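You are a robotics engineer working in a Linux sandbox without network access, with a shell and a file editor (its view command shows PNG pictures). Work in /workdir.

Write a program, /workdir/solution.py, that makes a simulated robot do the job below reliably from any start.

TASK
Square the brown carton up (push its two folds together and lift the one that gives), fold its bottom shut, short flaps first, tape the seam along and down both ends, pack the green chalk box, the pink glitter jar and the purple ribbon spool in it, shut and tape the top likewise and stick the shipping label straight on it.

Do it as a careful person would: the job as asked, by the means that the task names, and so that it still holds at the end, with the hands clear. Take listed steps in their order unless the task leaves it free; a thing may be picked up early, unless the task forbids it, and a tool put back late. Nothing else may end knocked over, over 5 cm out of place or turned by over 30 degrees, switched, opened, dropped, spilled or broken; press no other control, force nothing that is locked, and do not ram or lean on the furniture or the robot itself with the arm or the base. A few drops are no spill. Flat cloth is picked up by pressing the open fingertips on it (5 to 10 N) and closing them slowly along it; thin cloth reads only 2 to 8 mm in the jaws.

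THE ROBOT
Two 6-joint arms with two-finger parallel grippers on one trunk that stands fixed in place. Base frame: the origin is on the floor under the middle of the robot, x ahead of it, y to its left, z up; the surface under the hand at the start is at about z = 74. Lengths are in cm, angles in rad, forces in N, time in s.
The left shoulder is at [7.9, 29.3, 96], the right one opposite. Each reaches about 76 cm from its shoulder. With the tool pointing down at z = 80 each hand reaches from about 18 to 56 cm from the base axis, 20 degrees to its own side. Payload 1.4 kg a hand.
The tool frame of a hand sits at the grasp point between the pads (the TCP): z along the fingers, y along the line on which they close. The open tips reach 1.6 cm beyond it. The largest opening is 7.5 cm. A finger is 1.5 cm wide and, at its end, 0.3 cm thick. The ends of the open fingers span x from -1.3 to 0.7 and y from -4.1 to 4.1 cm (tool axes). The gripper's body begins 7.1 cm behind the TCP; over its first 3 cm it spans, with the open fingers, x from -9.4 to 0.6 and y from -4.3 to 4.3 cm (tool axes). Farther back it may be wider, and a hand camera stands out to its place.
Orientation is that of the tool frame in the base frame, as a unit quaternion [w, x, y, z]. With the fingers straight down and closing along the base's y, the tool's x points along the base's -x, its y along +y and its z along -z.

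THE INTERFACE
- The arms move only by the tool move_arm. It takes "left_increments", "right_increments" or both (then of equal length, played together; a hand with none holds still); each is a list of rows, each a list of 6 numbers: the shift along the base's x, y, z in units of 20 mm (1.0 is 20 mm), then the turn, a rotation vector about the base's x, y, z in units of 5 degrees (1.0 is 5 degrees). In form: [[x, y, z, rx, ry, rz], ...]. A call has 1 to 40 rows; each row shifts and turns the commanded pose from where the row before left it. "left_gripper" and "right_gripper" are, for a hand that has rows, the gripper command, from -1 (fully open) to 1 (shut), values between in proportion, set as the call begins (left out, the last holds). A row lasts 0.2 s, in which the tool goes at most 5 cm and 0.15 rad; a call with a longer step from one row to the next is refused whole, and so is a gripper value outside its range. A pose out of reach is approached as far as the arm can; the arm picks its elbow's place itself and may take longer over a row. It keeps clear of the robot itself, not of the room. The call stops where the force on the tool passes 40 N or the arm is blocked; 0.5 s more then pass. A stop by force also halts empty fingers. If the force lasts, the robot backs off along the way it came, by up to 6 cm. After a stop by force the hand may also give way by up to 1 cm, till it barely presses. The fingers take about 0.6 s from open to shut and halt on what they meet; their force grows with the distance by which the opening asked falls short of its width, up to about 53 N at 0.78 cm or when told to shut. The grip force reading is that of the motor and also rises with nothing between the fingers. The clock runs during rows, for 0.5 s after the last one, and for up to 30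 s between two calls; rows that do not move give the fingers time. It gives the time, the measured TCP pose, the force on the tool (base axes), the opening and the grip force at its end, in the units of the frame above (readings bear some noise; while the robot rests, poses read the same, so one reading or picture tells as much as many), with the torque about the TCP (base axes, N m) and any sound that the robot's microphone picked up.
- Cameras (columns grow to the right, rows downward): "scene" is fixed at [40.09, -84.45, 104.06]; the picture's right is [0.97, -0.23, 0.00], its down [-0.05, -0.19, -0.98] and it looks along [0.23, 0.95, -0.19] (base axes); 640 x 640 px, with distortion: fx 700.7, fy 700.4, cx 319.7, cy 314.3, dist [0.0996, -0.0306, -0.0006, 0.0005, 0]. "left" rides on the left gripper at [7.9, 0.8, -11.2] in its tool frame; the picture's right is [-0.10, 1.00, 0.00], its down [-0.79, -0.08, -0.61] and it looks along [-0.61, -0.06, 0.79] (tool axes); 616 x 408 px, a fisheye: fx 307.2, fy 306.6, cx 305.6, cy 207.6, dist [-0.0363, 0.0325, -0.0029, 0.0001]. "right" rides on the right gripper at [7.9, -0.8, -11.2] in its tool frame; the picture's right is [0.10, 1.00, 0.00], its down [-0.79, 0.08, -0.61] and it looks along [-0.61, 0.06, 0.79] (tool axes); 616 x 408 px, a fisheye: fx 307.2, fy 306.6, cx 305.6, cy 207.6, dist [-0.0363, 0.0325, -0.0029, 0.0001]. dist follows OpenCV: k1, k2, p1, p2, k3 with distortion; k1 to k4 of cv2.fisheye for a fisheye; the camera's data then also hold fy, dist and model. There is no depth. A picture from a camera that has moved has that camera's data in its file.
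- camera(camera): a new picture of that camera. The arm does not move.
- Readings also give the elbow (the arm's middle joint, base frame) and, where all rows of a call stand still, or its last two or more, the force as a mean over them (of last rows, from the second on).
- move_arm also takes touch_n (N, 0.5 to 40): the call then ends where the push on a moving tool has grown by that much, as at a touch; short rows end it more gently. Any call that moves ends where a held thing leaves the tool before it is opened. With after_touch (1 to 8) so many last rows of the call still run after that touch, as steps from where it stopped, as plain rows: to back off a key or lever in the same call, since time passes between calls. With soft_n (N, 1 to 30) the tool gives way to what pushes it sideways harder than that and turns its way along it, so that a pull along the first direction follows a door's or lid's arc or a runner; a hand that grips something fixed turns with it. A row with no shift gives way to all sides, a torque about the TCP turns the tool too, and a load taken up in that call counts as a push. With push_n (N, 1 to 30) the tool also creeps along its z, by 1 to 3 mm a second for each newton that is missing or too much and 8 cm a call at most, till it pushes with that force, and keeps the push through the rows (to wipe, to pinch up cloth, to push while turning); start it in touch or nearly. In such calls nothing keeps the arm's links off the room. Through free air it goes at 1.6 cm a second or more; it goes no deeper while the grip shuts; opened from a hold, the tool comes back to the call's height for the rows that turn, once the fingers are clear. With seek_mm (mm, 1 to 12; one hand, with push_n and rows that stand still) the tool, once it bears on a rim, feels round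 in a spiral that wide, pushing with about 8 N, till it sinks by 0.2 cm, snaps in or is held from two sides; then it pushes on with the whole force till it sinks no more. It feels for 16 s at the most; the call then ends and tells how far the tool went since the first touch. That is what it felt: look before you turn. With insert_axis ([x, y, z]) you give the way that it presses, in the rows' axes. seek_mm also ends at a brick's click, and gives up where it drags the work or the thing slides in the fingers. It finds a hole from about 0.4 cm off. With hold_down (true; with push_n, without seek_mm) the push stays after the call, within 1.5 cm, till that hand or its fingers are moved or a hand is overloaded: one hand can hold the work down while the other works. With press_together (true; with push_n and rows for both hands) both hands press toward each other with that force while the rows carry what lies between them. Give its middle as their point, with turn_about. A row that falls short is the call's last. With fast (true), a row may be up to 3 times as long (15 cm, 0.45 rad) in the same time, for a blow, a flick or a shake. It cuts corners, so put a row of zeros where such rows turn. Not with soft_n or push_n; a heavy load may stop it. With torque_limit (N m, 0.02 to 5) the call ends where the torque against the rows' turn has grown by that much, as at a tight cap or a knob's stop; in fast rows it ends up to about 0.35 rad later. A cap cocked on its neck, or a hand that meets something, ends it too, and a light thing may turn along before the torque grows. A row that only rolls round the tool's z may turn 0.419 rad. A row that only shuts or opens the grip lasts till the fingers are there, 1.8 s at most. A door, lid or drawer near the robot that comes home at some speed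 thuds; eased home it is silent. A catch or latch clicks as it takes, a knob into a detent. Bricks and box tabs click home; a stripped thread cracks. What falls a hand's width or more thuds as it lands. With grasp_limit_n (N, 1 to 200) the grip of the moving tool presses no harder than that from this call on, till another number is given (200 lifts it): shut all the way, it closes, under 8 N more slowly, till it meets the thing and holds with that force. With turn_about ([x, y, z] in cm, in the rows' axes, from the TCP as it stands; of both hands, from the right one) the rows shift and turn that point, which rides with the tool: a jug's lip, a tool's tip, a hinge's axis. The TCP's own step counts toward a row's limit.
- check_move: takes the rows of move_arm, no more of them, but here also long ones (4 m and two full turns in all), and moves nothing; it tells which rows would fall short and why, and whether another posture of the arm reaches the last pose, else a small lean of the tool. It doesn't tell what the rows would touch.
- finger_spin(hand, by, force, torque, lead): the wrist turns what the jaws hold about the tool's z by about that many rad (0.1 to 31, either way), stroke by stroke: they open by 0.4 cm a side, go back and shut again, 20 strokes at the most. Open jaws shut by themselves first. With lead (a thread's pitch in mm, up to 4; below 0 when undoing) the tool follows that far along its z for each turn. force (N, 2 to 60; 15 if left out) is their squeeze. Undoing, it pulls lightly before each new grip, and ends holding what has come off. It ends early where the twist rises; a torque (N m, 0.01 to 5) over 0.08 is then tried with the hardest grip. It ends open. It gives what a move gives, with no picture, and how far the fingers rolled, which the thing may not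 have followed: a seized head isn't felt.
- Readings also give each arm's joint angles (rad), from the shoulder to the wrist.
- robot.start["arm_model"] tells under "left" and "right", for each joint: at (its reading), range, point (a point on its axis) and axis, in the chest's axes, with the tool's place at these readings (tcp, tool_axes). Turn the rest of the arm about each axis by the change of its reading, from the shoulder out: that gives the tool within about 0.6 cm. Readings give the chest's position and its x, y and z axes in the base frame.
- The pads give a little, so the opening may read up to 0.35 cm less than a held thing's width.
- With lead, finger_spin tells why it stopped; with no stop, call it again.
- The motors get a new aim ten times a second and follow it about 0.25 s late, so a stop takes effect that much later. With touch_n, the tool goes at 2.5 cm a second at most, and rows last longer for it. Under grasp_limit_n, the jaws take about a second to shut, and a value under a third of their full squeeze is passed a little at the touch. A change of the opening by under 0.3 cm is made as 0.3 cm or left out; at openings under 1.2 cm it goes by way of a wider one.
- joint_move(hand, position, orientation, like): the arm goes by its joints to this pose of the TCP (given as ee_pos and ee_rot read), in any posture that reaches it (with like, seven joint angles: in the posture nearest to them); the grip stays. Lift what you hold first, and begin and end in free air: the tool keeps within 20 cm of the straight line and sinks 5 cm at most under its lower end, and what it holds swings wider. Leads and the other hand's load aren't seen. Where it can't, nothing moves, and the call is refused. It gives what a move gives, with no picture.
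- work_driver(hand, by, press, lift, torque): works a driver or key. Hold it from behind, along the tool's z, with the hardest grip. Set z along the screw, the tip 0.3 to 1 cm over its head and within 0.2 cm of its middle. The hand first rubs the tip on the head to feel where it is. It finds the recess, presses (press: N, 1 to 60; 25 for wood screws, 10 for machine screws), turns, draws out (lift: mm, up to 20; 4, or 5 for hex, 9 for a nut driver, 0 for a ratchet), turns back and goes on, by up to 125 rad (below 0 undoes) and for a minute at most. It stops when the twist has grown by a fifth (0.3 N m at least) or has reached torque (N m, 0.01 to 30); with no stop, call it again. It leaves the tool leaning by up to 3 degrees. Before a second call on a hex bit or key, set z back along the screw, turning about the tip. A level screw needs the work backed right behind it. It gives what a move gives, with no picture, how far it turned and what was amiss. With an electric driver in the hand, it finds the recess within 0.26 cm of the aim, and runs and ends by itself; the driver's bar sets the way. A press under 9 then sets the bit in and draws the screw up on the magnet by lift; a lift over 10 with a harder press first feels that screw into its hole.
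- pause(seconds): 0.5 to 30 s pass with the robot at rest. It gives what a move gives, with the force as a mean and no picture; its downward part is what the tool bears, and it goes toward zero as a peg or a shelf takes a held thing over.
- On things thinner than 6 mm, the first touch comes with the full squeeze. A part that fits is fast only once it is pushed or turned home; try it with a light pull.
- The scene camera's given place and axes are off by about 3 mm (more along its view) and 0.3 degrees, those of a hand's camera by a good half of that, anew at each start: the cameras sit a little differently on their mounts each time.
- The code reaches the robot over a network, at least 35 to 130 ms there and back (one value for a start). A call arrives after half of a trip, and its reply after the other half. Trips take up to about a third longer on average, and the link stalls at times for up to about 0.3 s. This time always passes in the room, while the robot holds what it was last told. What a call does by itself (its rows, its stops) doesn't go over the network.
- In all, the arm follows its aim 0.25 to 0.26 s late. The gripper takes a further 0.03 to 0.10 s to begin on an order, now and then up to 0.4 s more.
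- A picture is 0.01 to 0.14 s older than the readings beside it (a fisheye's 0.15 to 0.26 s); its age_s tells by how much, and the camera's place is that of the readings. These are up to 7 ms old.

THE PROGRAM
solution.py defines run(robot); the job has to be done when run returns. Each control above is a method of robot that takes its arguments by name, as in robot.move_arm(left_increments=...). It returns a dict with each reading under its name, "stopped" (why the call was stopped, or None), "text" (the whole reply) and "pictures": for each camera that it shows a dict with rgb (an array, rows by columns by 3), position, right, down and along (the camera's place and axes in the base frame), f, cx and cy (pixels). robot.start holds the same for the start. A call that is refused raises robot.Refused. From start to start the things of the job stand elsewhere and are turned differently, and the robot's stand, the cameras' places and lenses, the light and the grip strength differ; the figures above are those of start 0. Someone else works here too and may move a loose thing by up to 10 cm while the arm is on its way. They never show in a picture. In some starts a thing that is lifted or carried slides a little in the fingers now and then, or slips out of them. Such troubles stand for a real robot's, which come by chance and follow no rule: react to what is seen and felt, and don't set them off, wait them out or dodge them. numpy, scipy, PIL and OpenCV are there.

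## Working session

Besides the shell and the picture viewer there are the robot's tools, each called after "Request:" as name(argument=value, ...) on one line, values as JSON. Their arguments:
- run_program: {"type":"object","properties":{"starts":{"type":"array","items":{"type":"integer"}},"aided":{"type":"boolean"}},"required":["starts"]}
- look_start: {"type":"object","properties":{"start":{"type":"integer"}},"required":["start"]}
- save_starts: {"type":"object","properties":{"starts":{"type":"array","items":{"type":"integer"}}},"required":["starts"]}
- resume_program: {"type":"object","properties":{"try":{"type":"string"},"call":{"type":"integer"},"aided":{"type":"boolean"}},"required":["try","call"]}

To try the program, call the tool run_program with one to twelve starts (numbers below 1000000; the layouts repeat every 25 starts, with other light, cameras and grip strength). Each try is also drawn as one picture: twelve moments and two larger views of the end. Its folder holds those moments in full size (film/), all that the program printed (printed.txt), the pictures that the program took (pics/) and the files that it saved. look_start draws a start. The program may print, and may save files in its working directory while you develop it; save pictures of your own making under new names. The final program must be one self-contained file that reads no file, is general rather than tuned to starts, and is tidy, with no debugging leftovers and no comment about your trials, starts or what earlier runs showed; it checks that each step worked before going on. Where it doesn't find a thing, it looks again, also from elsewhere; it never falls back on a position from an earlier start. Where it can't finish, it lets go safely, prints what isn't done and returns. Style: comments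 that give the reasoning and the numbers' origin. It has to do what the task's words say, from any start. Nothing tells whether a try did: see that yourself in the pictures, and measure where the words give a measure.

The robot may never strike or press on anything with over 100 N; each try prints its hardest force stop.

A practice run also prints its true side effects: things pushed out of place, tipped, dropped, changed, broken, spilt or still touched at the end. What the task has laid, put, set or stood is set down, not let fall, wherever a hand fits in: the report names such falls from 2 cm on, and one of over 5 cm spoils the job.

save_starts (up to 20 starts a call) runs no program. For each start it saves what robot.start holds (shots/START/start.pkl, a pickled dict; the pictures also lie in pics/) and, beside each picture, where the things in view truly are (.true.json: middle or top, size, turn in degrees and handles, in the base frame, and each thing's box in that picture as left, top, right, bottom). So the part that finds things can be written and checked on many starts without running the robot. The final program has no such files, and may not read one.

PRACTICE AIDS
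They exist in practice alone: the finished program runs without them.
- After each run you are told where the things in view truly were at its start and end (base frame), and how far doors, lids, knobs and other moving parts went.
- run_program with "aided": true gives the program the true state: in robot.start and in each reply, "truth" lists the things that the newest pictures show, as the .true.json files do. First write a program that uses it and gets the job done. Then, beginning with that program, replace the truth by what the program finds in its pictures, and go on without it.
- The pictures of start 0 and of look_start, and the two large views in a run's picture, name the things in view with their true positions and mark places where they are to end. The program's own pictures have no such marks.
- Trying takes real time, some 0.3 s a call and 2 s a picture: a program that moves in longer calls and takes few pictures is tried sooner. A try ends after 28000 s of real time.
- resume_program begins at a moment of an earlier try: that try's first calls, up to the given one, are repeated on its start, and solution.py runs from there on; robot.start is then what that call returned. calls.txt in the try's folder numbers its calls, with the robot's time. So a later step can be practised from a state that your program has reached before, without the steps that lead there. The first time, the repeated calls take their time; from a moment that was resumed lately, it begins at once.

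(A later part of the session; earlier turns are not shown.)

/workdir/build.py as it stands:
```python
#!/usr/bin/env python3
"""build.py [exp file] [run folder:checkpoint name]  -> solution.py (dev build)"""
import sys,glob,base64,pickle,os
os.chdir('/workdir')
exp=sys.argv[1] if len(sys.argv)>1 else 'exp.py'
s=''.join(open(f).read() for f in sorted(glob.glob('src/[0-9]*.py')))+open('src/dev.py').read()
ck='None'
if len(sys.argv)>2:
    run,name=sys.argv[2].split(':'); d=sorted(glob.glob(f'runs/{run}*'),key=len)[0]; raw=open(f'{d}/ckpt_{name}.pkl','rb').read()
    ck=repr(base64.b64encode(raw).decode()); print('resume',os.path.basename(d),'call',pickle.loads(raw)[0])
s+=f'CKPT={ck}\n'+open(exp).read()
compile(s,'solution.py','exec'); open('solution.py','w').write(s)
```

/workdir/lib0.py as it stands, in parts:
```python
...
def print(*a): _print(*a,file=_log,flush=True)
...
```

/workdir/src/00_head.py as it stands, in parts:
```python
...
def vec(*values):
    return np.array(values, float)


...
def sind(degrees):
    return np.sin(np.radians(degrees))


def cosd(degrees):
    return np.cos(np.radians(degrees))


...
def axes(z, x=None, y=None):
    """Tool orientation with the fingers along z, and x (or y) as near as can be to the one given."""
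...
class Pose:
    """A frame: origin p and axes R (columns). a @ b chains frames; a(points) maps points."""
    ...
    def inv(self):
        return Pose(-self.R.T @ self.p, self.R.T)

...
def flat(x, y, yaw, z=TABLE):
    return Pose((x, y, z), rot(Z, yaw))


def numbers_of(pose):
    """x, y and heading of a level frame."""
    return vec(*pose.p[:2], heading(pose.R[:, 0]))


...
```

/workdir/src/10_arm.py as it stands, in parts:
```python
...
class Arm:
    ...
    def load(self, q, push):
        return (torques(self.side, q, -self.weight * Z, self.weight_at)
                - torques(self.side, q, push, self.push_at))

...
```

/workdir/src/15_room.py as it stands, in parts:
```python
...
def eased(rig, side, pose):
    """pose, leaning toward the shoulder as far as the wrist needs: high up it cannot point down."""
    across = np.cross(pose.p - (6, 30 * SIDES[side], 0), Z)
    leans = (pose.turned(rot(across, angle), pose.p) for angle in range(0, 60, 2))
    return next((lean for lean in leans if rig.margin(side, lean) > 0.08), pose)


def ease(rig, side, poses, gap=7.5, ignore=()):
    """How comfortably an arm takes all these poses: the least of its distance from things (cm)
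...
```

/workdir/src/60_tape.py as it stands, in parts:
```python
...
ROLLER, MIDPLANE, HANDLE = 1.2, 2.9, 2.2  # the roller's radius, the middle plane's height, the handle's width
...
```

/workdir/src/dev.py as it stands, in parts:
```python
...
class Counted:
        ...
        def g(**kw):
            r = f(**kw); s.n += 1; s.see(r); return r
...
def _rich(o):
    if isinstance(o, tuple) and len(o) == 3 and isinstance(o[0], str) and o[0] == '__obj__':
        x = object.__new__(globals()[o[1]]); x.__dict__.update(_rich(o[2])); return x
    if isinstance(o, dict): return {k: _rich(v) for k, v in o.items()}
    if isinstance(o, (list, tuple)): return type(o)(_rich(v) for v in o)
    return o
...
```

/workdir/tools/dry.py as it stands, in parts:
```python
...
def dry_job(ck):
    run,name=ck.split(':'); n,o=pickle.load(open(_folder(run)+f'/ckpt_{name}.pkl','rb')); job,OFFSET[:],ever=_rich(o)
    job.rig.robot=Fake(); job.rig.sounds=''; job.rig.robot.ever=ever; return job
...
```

```bash
cd /workdir; ls /tmp/stock_* | tr '\n' ' '; ls runs | grep -E '^066' | tr '\n' ' '; cat > /tmp/g1.py <<'EOF'
exec(open('/workdir/tools/dry.py').read())
for k in range(25):
    f=f'/tmp/stock_{k}.pkl'
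    if not os.path.exists(f): print(k,'-'); continue
    rig=_rich(pickle.load(open(f,'rb'))); g=rig.things['gun']; t=rig.things['table']
    print(k,'gun',numbers_of(g),'handle',g(vec(-23,3.35,0))[:2],'table',numbers_of(t),'right end',round(t.p[1]-60,1),'near',round(t.p[0]-35,1), 'gun in table',t.inv()(g(np.array([(0,0,0),(-10.5,6.2,0),(-29,3.4,0)])))[:,:2].round(0).tolist())
EOF
python3 /tmp/g1.py
```

```text
/tmp/stock_1.pkl /tmp/stock_11.pkl /tmp/stock_16.pkl /tmp/stock_18.pkl /tmp/stock_19.pkl /tmp/stock_24.pkl /tmp/stock_6.pkl 066_start0 066_start1 066_start11 066_start16 066_start18 066_start19 066_start24 066_start6 0 -
1 gun [ 71.5 -43.3  10.6] handle [ 48.3 -44.3] table [ 66.7 -17.2  -1. ] right end -77.2 near 31.7 gun in table [[5.0, -26.0], [-6.0, -22.0], [-24.0, -29.0]]
2 -
3 -
4 -
5 -
6 gun [ 64.6 -49.7  24.2] handle [ 42.2 -56.1] table [ 57.4 -23.    1. ] right end -83.0 near 22.4 gun in table [[7.0, -27.0], [-5.0, -25.0], [-21.0, -35.0]]
7 -
8 -
9 -
10 -
11 gun [ 75.5 -55.9  32.1] handle [ 54.2 -65.2] table [ 67. -31.   0.] right end -91.0 near 32.0 gun in table [[8.0, -25.0], [-4.0, -25.0], [-18.0, -37.0]]
12 -
13 -
14 -
15 -
16 gun [ 70.5 -53.   20.1] handle [ 47.7 -57.7] table [ 67. -16.   0.] right end -76.0 near 32.0 gun in table [[3.0, -37.0], [-8.0, -35.0], [-25.0, -44.0]]
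17 -
18 gun [ 71.7 -60.8  19. ] handle [ 48.8 -65.2] table [ 62.5 -26.9   1. ] right end -86.9 near 27.5 gun in table [[9.0, -34.0], [-3.0, -31.0], [-20.0, -40.0]]
19 gun [ 61.  -51.4  -0.1] handle [ 38. -48.] table [ 57.3 -16.    1. ] right end -76.0 near 22.3 gun in table [[3.0, -35.0], [-7.0, -29.0], [-26.0, -31.0]]
20 -
21 -
22 -
23 -
24 gun [ 79.4 -68.5   5.7] handle [ 56.1 -67.5] table [ 62.4 -32.1  -1. ] right end -92.1 near 27.4 gun in table [[18.0, -36.0], [6.0, -31.0], [-12.0, -36.0]]
```

```bash
cd /workdir; cat > /tmp/g2.py <<'EOF'
exec(open('/workdir/tools/dry.py').read())
seen={}
for f in sorted(glob.glob('/workdir/runs/08[2-9]*/ckpt_1.pkl')):
    k=int(f.split('start')[1].split('/')[0]); seen[k%25]=f
for k in range(25):
    if k in seen:
        job=dry_job(seen[k].split('/')[3]+':1'); rig=job.rig
    elif os.path.exists(f'/tmp/stock_{k}.pkl'): rig=_rich(pickle.load(open(f'/tmp/stock_{k}.pkl','rb')))
    else: print(k,'-'); continue
    g=rig.things['gun']; t=rig.things['table']
    print(k,'gun',numbers_of(g),'handle',g(vec(-23,3.35,0))[:2],'table',numbers_of(t),'end',round(t.p[1]-60,1),'near',round(t.p[0]-35,1), seen.get(k,'stock').split('/')[-2:][0])
EOF
python3 /tmp/g2.py; for s in 111 105 104; do echo == $s; grep -n -B6 -A2 "TROUBLE" runs/088_start$s/log.txt | cut -c1-200 | head -40; done
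```

```text
0 gun [ 68.1 -51.9   9.5] handle [ 44.9 -52.4] table [ 63.3 -15.9   1. ] end -75.9 near 28.3 088_start100
1 gun [ 71.3 -43.7  11. ] handle [ 48.1 -44.8] table [ 66.7 -18.2  -1. ] end -78.2 near 31.7 088_start101
2 gun [ 82.  -51.3  20.4] handle [ 59.3 -56.2] table [ 72.4 -21.7   1. ] end -81.7 near 37.4 088_start102
3 gun [ 69.2 -48.5  28.2] handle [ 47.3 -56.4] table [ 62.7 -18.1  -1. ] end -78.1 near 27.7 082_start3
4 gun [ 62.8 -51.7   9.1] handle [ 39.6 -52.1] table [ 58.3 -16.    1. ] end -76.0 near 23.3 088_start104
5 gun [ 73.7 -58.2  21.1] handle [ 51.  -63.4] table [ 67. -33.   0.] end -93.0 near 32.0 088_start105
6 gun [ 64.2 -49.4  24.9] handle [ 42.  -56.1] table [ 58. -23.   0.] end -83.0 near 23.0 088_start106
7 gun [ 78.7 -49.2  -2.5] handle [ 55.9 -44.9] table [ 66.2 -11.8   1. ] end -71.8 near 31.2 088_start107
8 gun [ 67.4 -59.    7.3] handle [ 44.2 -58.6] table [ 63.6 -23.1  -1. ] end -83.1 near 28.6 082_start8
9 gun [ 80.5 -65.2 -14.8] handle [ 59.1 -56.1] table [ 67. -22.   0.] end -82.0 near 32.0 088_start109
10 gun [ 64.9 -56.   16.7] handle [ 41.9 -59.5] table [ 61. -23.   0.] end -83.0 near 26.0 088_start110
11 gun [ 75.5 -56.3  31.6] handle [ 54.2 -65.4] table [ 67. -31.   0.] end -91.0 near 32.0 088_start111
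12 -
13 gun [ 63.7 -52.9 -10.1] handle [ 41.6 -45.6] table [ 62. -12.   0.] end -72.0 near 27.0 082_start13
14 -
15 -
16 gun [ 70.7 -53.3  20.2] handle [ 47.9 -58. ] table [ 67. -16.   0.] end -76.0 near 32.0 082_start16
17 -
18 gun [ 71.7 -60.8  19. ] handle [ 48.8 -65.2] table [ 62.5 -26.9   1. ] end -86.9 near 27.5 stock
19 gun [ 61.  -51.4  -0.1] handle [ 38. -48.] table [ 57.3 -16.    1. ] end -76.0 near 22.3 stock
20 -
21 -
22 -
23 -
24 gun [ 79.4 -68.5   5.7] handle [ 56.1 -67.5] table [ 62.4 -32.1  -1. ] end -92.1 near 27.4 stock
== 111
27-  sees gun [ 74.9 -55.6  34.2] 0.73 2
28-  hover gun [0.9 0.2 0.6] 0.68
29-  !! margin 80 right -0.71 [-0.6  1.4  0.2  1.4  1.4 -1.3]
30-  !! margin 84 right -0.71 [-0.6  1.4  0.2  1.4  1.4 -1.3]
31-  !! margin 85 right -0.68 [-0.6  1.5  0.2  1.3  1.4 -1.3]
32-#86 gun r tip 48.4 -61.1 73.6 lag -6.7 4.0 -1.4 (0 2 0) F (5 -4 10) g 0.0
33:TROUBLE missed the gun's handle ['move_gun:take_gun(rig, CARRY_GRIP)', 'take_gun:raise Trouble("missed the gun\'s handle")']
34-  ERR 87 right [-0.004, -0.049, 0.126, -0.066] back_off
35-  place to fold and tape [ 47.5 -17.5 137. ] 1.03
--
47-  ERR 103 right [-0.012, 0.2, -0.061, 0.035] settle
48-  !! margin 103 right -0.7 [-0.6  1.4  0.2  1.4  1.4 -1.3]
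49-  ERR 104 right [-0.013, 0.217, -0.0, 0.004] take_gun
50-  !! margin 104 right -0.68 [-0.6  1.5  0.2  1.3  1.4 -1.3]
51-  ERR 105 right [-0.007, 0.222, -0.021, 0.092] grip
52-#105 gun r tip 48.0 -61.0 73.0 lag -7.1 4.0 -2.0 (0 3 0) F (3 -2 26) g 0.0
53:TROUBLE missed the gun's handle ['move_gun:take_gun(rig, CARRY_GRIP)', 'take_gun:raise Trouble("missed the gun\'s handle")']
54-  place to fold and tape [ 47.5 -17.5 137. ] 1.03
55-  place to fold and tape [ 51. -16. 137.] 1.15
--
64-  ERR 118 right [0.002, 0.128, -0.245, 0.136] take_gun
65-  ERR 119 right [-0.002, 0.084, -0.164, 0.092] settle
66-  ERR 120 right [-0.009, 0.164, -0.095, 0.056] settle
67-  ERR 121 right [-0.014, 0.22, -0.058, 0.036] settle
68-  !! margin 121 right -0.69 [-0.6  1.4  0.2  1.4  1.4 -1.3]
69-  STOP 122 stopped in row 5 (right hand): the arm was blocked (hand on something outside); the commanded pose is now the measured one
70:TROUBLE stopped in row 5 (right hand): the arm was blocked (hand on something outside); the commanded pose is now the measured one ['move_gun:take_gun(rig, CARRY_GRIP)', 'take_gun:rig.go("right", g
71-  place to fold and tape [ 47.5 -17.5 137. ] 1.03
72-  place to fold and tape [ 51. -16. 137.] 1.15
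--
78-  sees gun [ 74.9 -55.7  33.7] 0.74 2
79-  hover gun [1.  0.6 1.5] 0.66
80-  !! margin 134 right -0.7 [-0.6  1.4  0.2  1.4  1.4 -1.3]
81-  !! margin 138 right -0.69 [-0.6  1.4  0.2  1.4  1.4 -1.3]
82-  !! margin 139 right -0.67 [-0.6  1.5  0.2  1.3  1.4 -1.3]
83-#140 gun r tip 50.5 -62.1 77.3 lag -4.5 2.9 2.3 (-3 -3 -1) F (-5 2 13) g 0.0
84:TROUBLE missed the gun's handle ['move_gun:take_gun(rig, CARRY_GRIP)', 'take_gun:raise Trouble("missed the gun\'s handle")']
85-  !! margin 140 right 0.01 [-0.6  1.4  0.3  1.3  1.4 -1.3]
86-  !! margin 141 right 0.01 [-0.6  1.4  0.3  1.3  1.4 -1.3]
== 105
33-  !! margin 96 right -0.34 [-0.6  1.4  0.2  1.4  1.4 -1. ]
34-  ERR 97 right [0.008, 0.104, -0.16, 0.103] take_gun
35-  ERR 99 right [0.004, 0.128, 0.045, 0.047] settle
36-  ERR 100 right [-0.003, 0.188, 0.068, 0.038] settle
37-  !! margin 100 right -0.33 [-0.6  1.4  0.2  1.3  1.4 -1. ]
38-  STOP 101 stopped in row 2 (right hand): the arm was blocked (hand on something outside); the commanded pose is now the measured one
39:TROUBLE stopped in row 2 (right hand): the arm was blocked (hand on something outside); the commanded pose is now the measured one ['move_gun:take_gun(rig, CARRY_GRIP)', 'take_gun:rig.go("right", g
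40-  place to fold and tape [ 47.5 -13.  137. ] 1.17
41-  place to fold and tape [ 50.  -14.5 137. ] 1.2
--
118-  #207 9 behind -0.3 -0.4 F 2.7 2.6 box 46.8 -11.9 86.1 yaw 139 z (0 0 -10) wall 83.8 B 8,16,0,-4 T 0,0,0,5
119-  #208 25 behind -0.2 -1.2 F 2.4 1.2 box 47.2 -12.8 86.1 yaw 140 z (0 0 -10) wall 85.9 B 8,46,0,-4 T 0,0,0,2
120-  #209 40 behind -0.3 -1.0 F 2.1 1.0 box 47.9 -13.5 86.1 yaw 141 z (0 0 -10) wall 85.0 B 6,64,0,-5 T 0,0,0,1
121-  #210 55 behind -0.7 -1.9 F 1.3 1.0 box 49.2 -14.3 86.1 yaw 143 z (0 0 -10) wall 86.7 B -1,32,0,-5 T 0,0,0,1
122-  #211 75 behind 0.0 -2.4 F 1.3 1.0 box 52.3 -12.8 86.3 yaw 160 z (0 0 -10) wall 86.8 B -3,32,0,-5 T 0,0,0,1
123-  STOP 212 row 4 (row 4: the arm would meet the other arm; short by 1.3 cm and 0.017 rad)
124:TROUBLE row 4 (row 4: the arm would meet the other arm; short by 1.3 cm and 0.017 rad) ['fold_short:rig.play({side: [at(side, angle) for ang']
125-  ERR 217 left [0.011, -0.01, -0.13, 0.062] back_off
126-  ERR 218 left [0.01, 0.03, -0.183, 0.089] back_off
127-  STOP 219 row 1 (row 1: the arm would meet the other arm; short by 1.0 cm and 0.017 rad)
128:TROUBLE row 1 (row 1: the arm would meet the other arm; short by 1.0 cm and 0.017 rad) ['back_off:rig.go(side, step, speed=1)']
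129-  STOP 222 row 1 (row 1: the arm would meet the other arm; short by 1.9 cm and 0.017 rad)
130:TROUBLE row 1 (row 1: the arm would meet the other arm; short by 1.9 cm and 0.017 rad) ['back_off:rig.go(side, step, speed=1)']
131-  STOP 225 row 1 (row 1: the arm would meet the other arm; short by 1.7 cm and 0.017 rad)
132:TROUBLE row 1 (row 1: the arm would meet the other arm; short by 1.7 cm and 0.017 rad) ['back_off:rig.go(side, step, speed=1)']
133-  STOP 228 row 1 (row 1: the arm would meet the other arm; short by 1.8 cm and 0.017 rad)
134:TROUBLE row 1 (row 1: the arm would meet the other arm; short by 1.8 cm and 0.017 rad) ['back_off:rig.go(side, step, speed=1)']
== 104
167-    chalk box in box -4.6 -0.2 4.6 tilt 5 in hand -2.9 0.1 0.7
168-    chalk box in box -4.6 -0.2 1.9 tilt 0 in hand -6.4 1.9 18.8
169-  #371 SEE 35.4 -4.3 50.0 S sh -0 (0 0 0 0) q 0.91 | err 0.4 -0.0 -0.0 -1 wall 88.3 B 90,90,90,90 T 0,0,0,0
170-  hover glitter jar [0. 0. 0.] 0.49
171-#380 glitter jar l tip 28.2 22.8 75.8 lag -0.3 0.1 -0.2 (0 0 0) F (-1 0 1) g 0.1
172-    glitter jar in box 21.1 25.2 1.8 tilt 0 in hand 5.5 -2.3 2.6
173:TROUBLE missed the glitter jar ['pack_item:take_item(rig, "left", name, PACKING_LEA', 'take_item:raise Trouble(f"missed the {name}")']
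174-  #390 SEE 35.3 -4.5 49.5 S sh -0 (0 0 0 0) q 0.94 | err 0.5 0.1 -0.1 -1 wall 88.3 B 90,-,90,90 T 0,0,0,0
175-  hover glitter jar [2.1 5.  0. ] 0.41
--
226-  #525  box 48.1 -16.3 79.2 yaw 133 z (0 0 10) wall 90.7 B -,-,90,90 T 90,90,90,90
227-#526 -12.4 -4.1 -10.0 0.0 0.0 at -11.9 0.3 -4.7 box -0.1 -0.2  B -,-,90,90 T 
228-    gun centre off -1.1 0.0 0.5 yaw 126.0 tilt 91
229-#529 -11.5 -4.1 -10.0 0.0 0.0 at -11.8 -0.2 -3.9 box -0.1 -0.2  B -,-,90,90 T 
230-#530 -11.5 -4.1 -10.0 5.0 0.0 at -11.5 0.0 -4.0 box -0.1 -0.2 rip B -,-,90,90 T 
231-#531 -11.5 -0.9 -10.0 5.0 0.0 at -9.2 0.2 0.3 box -0.1 -0.2 rip B -,-,90,90 T 
232:TROUBLE the roller is off its way ['tape_seam:lay(-AT_WALL, -0.9, -10, 5, 0)', 'lay:raise Trouble("the roller is off its way']
233-    gun centre off -1.9 0.3 0.1 yaw 13.0 tilt 1
234-  #553 SEE 48.0 -16.2 132.0 S sh -1 (90 90 85 85) q 0.94 | err -0.1 -0.0 -0.1 1 wall 90.7 B -,-,90,90 T 90,90,90,90
--
243-    gun centre off -1.2 0.1 -0.4 yaw 99.0 tilt 96
244-#578 -11.5 -4.1 -10.0 0.0 0.0 at -11.8 0.1 -4.0 box -0.1 -0.0  B -,-,90,90 T 
245-#579 -11.5 -4.1 -10.0 5.0 0.0 at -11.4 0.0 -4.0 box -0.1 -0.0  B -,-,90,90 T 
246-#580 -11.5 -4.1 -10.0 6.0 0.0 at -11.4 0.1 -4.0 box -0.1 -0.0  B -,-,90,90 T 
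247-  ERR 581 right [0.038, -0.018, 0.012, 0.129] roll
248-#581 -11.5 -4.1 -10.0 7.0 0.0 at -11.5 0.0 -4.0 box -0.1 -0.0  B -,-,90,90 T 
249:TROUBLE the tape does not stick ['tape_seam:lay(-AT_WALL, TAIL, -10, 5, 0, rest=2)', 'lay:raise Trouble("the tape does not stick")']
250-    gun centre off -1.8 0.3 -0.6 yaw 15.0 tilt 4
251-  #601 SEE 48.1 -16.1 132.4 S sh -1 (90 90 85 85) q 0.94 | err -0.1 0.1 -0.1 1 wall 90.7 B -,-,90,90 T 90,90,90,90
252-  sees gun [ 58.  -72.1  14.9] 0.75 2
253-  hover gun [0.3 0.2 0.5] 0.71
254-#614 gun r tip 39.1 -73.5 74.8 lag -0.2 0.1 -0.1 (0 0 0) F (1 -2 2) g 2.18
255-    gun centre off -1.8 0.4 0.2 yaw 14.0 tilt 1
256-  STOP 616 stopped in row 4 (right hand): the held thing left the tool; the commanded pose is now the measured one
257:TROUBLE stopped in row 4 (right hand): the held thing left the tool; the commanded pose is now the measured one ['tape_seam:travel(rig, "right", top @ gun_tool(-15,', 'travel:return rig.play({side
258-  #623 SEE 48.0 -16.3 132.1 S sh -2 (90 90 85 85) q 0.93 | err -0.1 -0.1 -0.1 1 wall 90.7 B -,-,90,90 T 90,90,90,90
259-  sees gun [ 56.6 -75.   21.5] 0.73 2
--
262-  !! margin 630 right -0.46 [-1.1  1.4  0.2  1.5  1.4 -1.4]
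263-  ERR 631 right [0.008, 0.194, -0.349, 0.266] take_gun
```

```bash
cd /workdir; ./build.py >/dev/null; cat > /tmp/g3.py <<'EOF'
exec(open('/workdir/tools/dry.py').read())
def oh(x,lean,c=False): return Pose((x, 3.35, MIDPLANE - 0.4), axes(vec(sind(lean), 0, -cosd(lean)), y=-Y if c else Y))
job=dry_job('088_start111:1'); rig=job.rig; rig.room={}
G=[(-21,10),(-21,20),(-21,30),(-22,40),(-24,45),(-26,50)]
homes={0:(68.1,-51.9,9.5),1:(71.3,-43.7,11),2:(82,-51.3,20.4),5:(73.7,-58.2,21),7:(78.7,-49.2,-2.5),9:(80.5,-65.2,-14.8),11:(75.5,-56.3,31.6),13:(63.7,-52.9,-10),18:(71.7,-60.8,19),19:(61,-51.4,0),24:(79.4,-68.5,5.7),
 's1':(64.5,-50.8,36),'s2':(59,-62.9,24),'s3':(65,-56.9,24),'s4':(51.3,-47.9,48),'a1':(56,-69,12),'a2':(56,-72,12)}
for k,h in homes.items():
    p=flat(*h); print(k,h,[round(ease(rig,'right',[p@g,eased(rig,'right',p@g+5*Z)],6,('table','other arm')),1) for g in [oh(*g) for g in G]+[oh(-19,10,True),oh(-19,20,True),oh(-19,0,True)]])
EOF
python3 /tmp/g3.py
```

```text
0 (68.1, -51.9, 9.5) [np.float64(6.6), np.float64(9.1), 10.0, 10.0, np.float64(9.6), np.float64(8.7), np.float64(-3.1), np.float64(-2.9), np.float64(-3.5)]
1 (71.3, -43.7, 11) [np.float64(6.8), np.float64(9.5), 10.0, 10.0, np.float64(9.2), np.float64(7.8), np.float64(-4.8), np.float64(-4.7), np.float64(-5.1)]
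2 (82, -51.3, 20.4) [np.float64(-7.2), np.float64(-4.2), np.float64(-1.4), np.float64(1.4), np.float64(9.2), np.float64(8.3), np.float64(-3.6), np.float64(-2.3), np.float64(-6.4)]
5 (73.7, -58.2, 21) [np.float64(-3.6), np.float64(-1.3), np.float64(0.9), np.float64(7.6), np.float64(8.2), np.float64(7.2), np.float64(-0.9), np.float64(-0.2), np.float64(-3.1)]
7 (78.7, -49.2, -2.5) [np.float64(-0.3), np.float64(7.3), 10.0, 10.0, 10.0, 10.0, np.float64(-7.8), np.float64(-7.8), np.float64(-8.4)]
9 (80.5, -65.2, -14.8) [np.float64(-7.5), np.float64(-3.3), np.float64(0.8), np.float64(9.9), 10.0, 10.0, np.float64(-8.8), np.float64(-8.8), np.float64(-8.8)]
11 (75.5, -56.3, 31.6) [np.float64(-7.2), np.float64(-5.5), np.float64(-4.1), np.float64(-2.6), np.float64(-1.8), np.float64(-1.3), np.float64(-4.8), np.float64(-3.5), np.float64(-6.3)]
13 (63.7, -52.9, -10) [np.float64(8.6), 10.0, np.float64(9.6), np.float64(7.3), np.float64(5.7), np.float64(4.3), np.float64(-7.8), np.float64(-7.8), np.float64(-8.0)]
18 (71.7, -60.8, 19) [np.float64(-3.0), np.float64(-0.7), np.float64(1.4), np.float64(7.7), np.float64(8.1), np.float64(7.2), np.float64(-0.4), np.float64(-0.0), np.float64(-2.5)]
19 (61, -51.4, 0) [np.float64(8.9), 10.0, np.float64(8.9), np.float64(7.0), np.float64(5.6), np.float64(4.4), np.float64(-4.9), np.float64(-4.7), np.float64(-5.2)]
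24 (79.4, -68.5, 5.7) [np.float64(-10.5), np.float64(-7.4), np.float64(-4.3), np.float64(-0.7), np.float64(1.5), np.float64(8.8), np.float64(-6.6), np.float64(-3.6), np.float64(-9.7)]
s1 (64.5, -50.8, 36) [np.float64(4.1), np.float64(5.0), np.float64(5.7), np.float64(5.9), np.float64(5.0), np.float64(4.0), np.float64(3.4), np.float64(3.9), np.float64(2.9)]
s2 (59, -62.9, 24) [np.float64(2.3), np.float64(4.8), np.float64(5.6), np.float64(5.8), np.float64(5.0), np.float64(4.0), np.float64(3.4), np.float64(3.9), np.float64(2.9)]
s3 (65, -56.9, 24) [np.float64(4.1), np.float64(5.8), np.float64(7.1), np.float64(8.1), np.float64(7.4), np.float64(6.7), np.float64(1.7), np.float64(2.1), np.float64(1.2)]
s4 (51.3, -47.9, 48) [np.float64(3.7), np.float64(2.9), np.float64(2.0), np.float64(0.7), np.float64(-0.5), np.float64(-1.7), np.float64(6.2), np.float64(5.7), np.float64(6.4)]
a1 (56, -69, 12) [np.float64(4.6), np.float64(6.0), np.float64(7.1), np.float64(7.5), np.float64(6.8), np.float64(6.0), np.float64(2.1), np.float64(2.5), np.float64(1.6)]
a2 (56, -72, 12) [np.float64(0.8), np.float64(2.3), np.float64(5.8), np.float64(6.8), np.float64(6.5), np.float64(5.7), np.float64(2.4), np.float64(2.8), np.float64(1.5)]
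```

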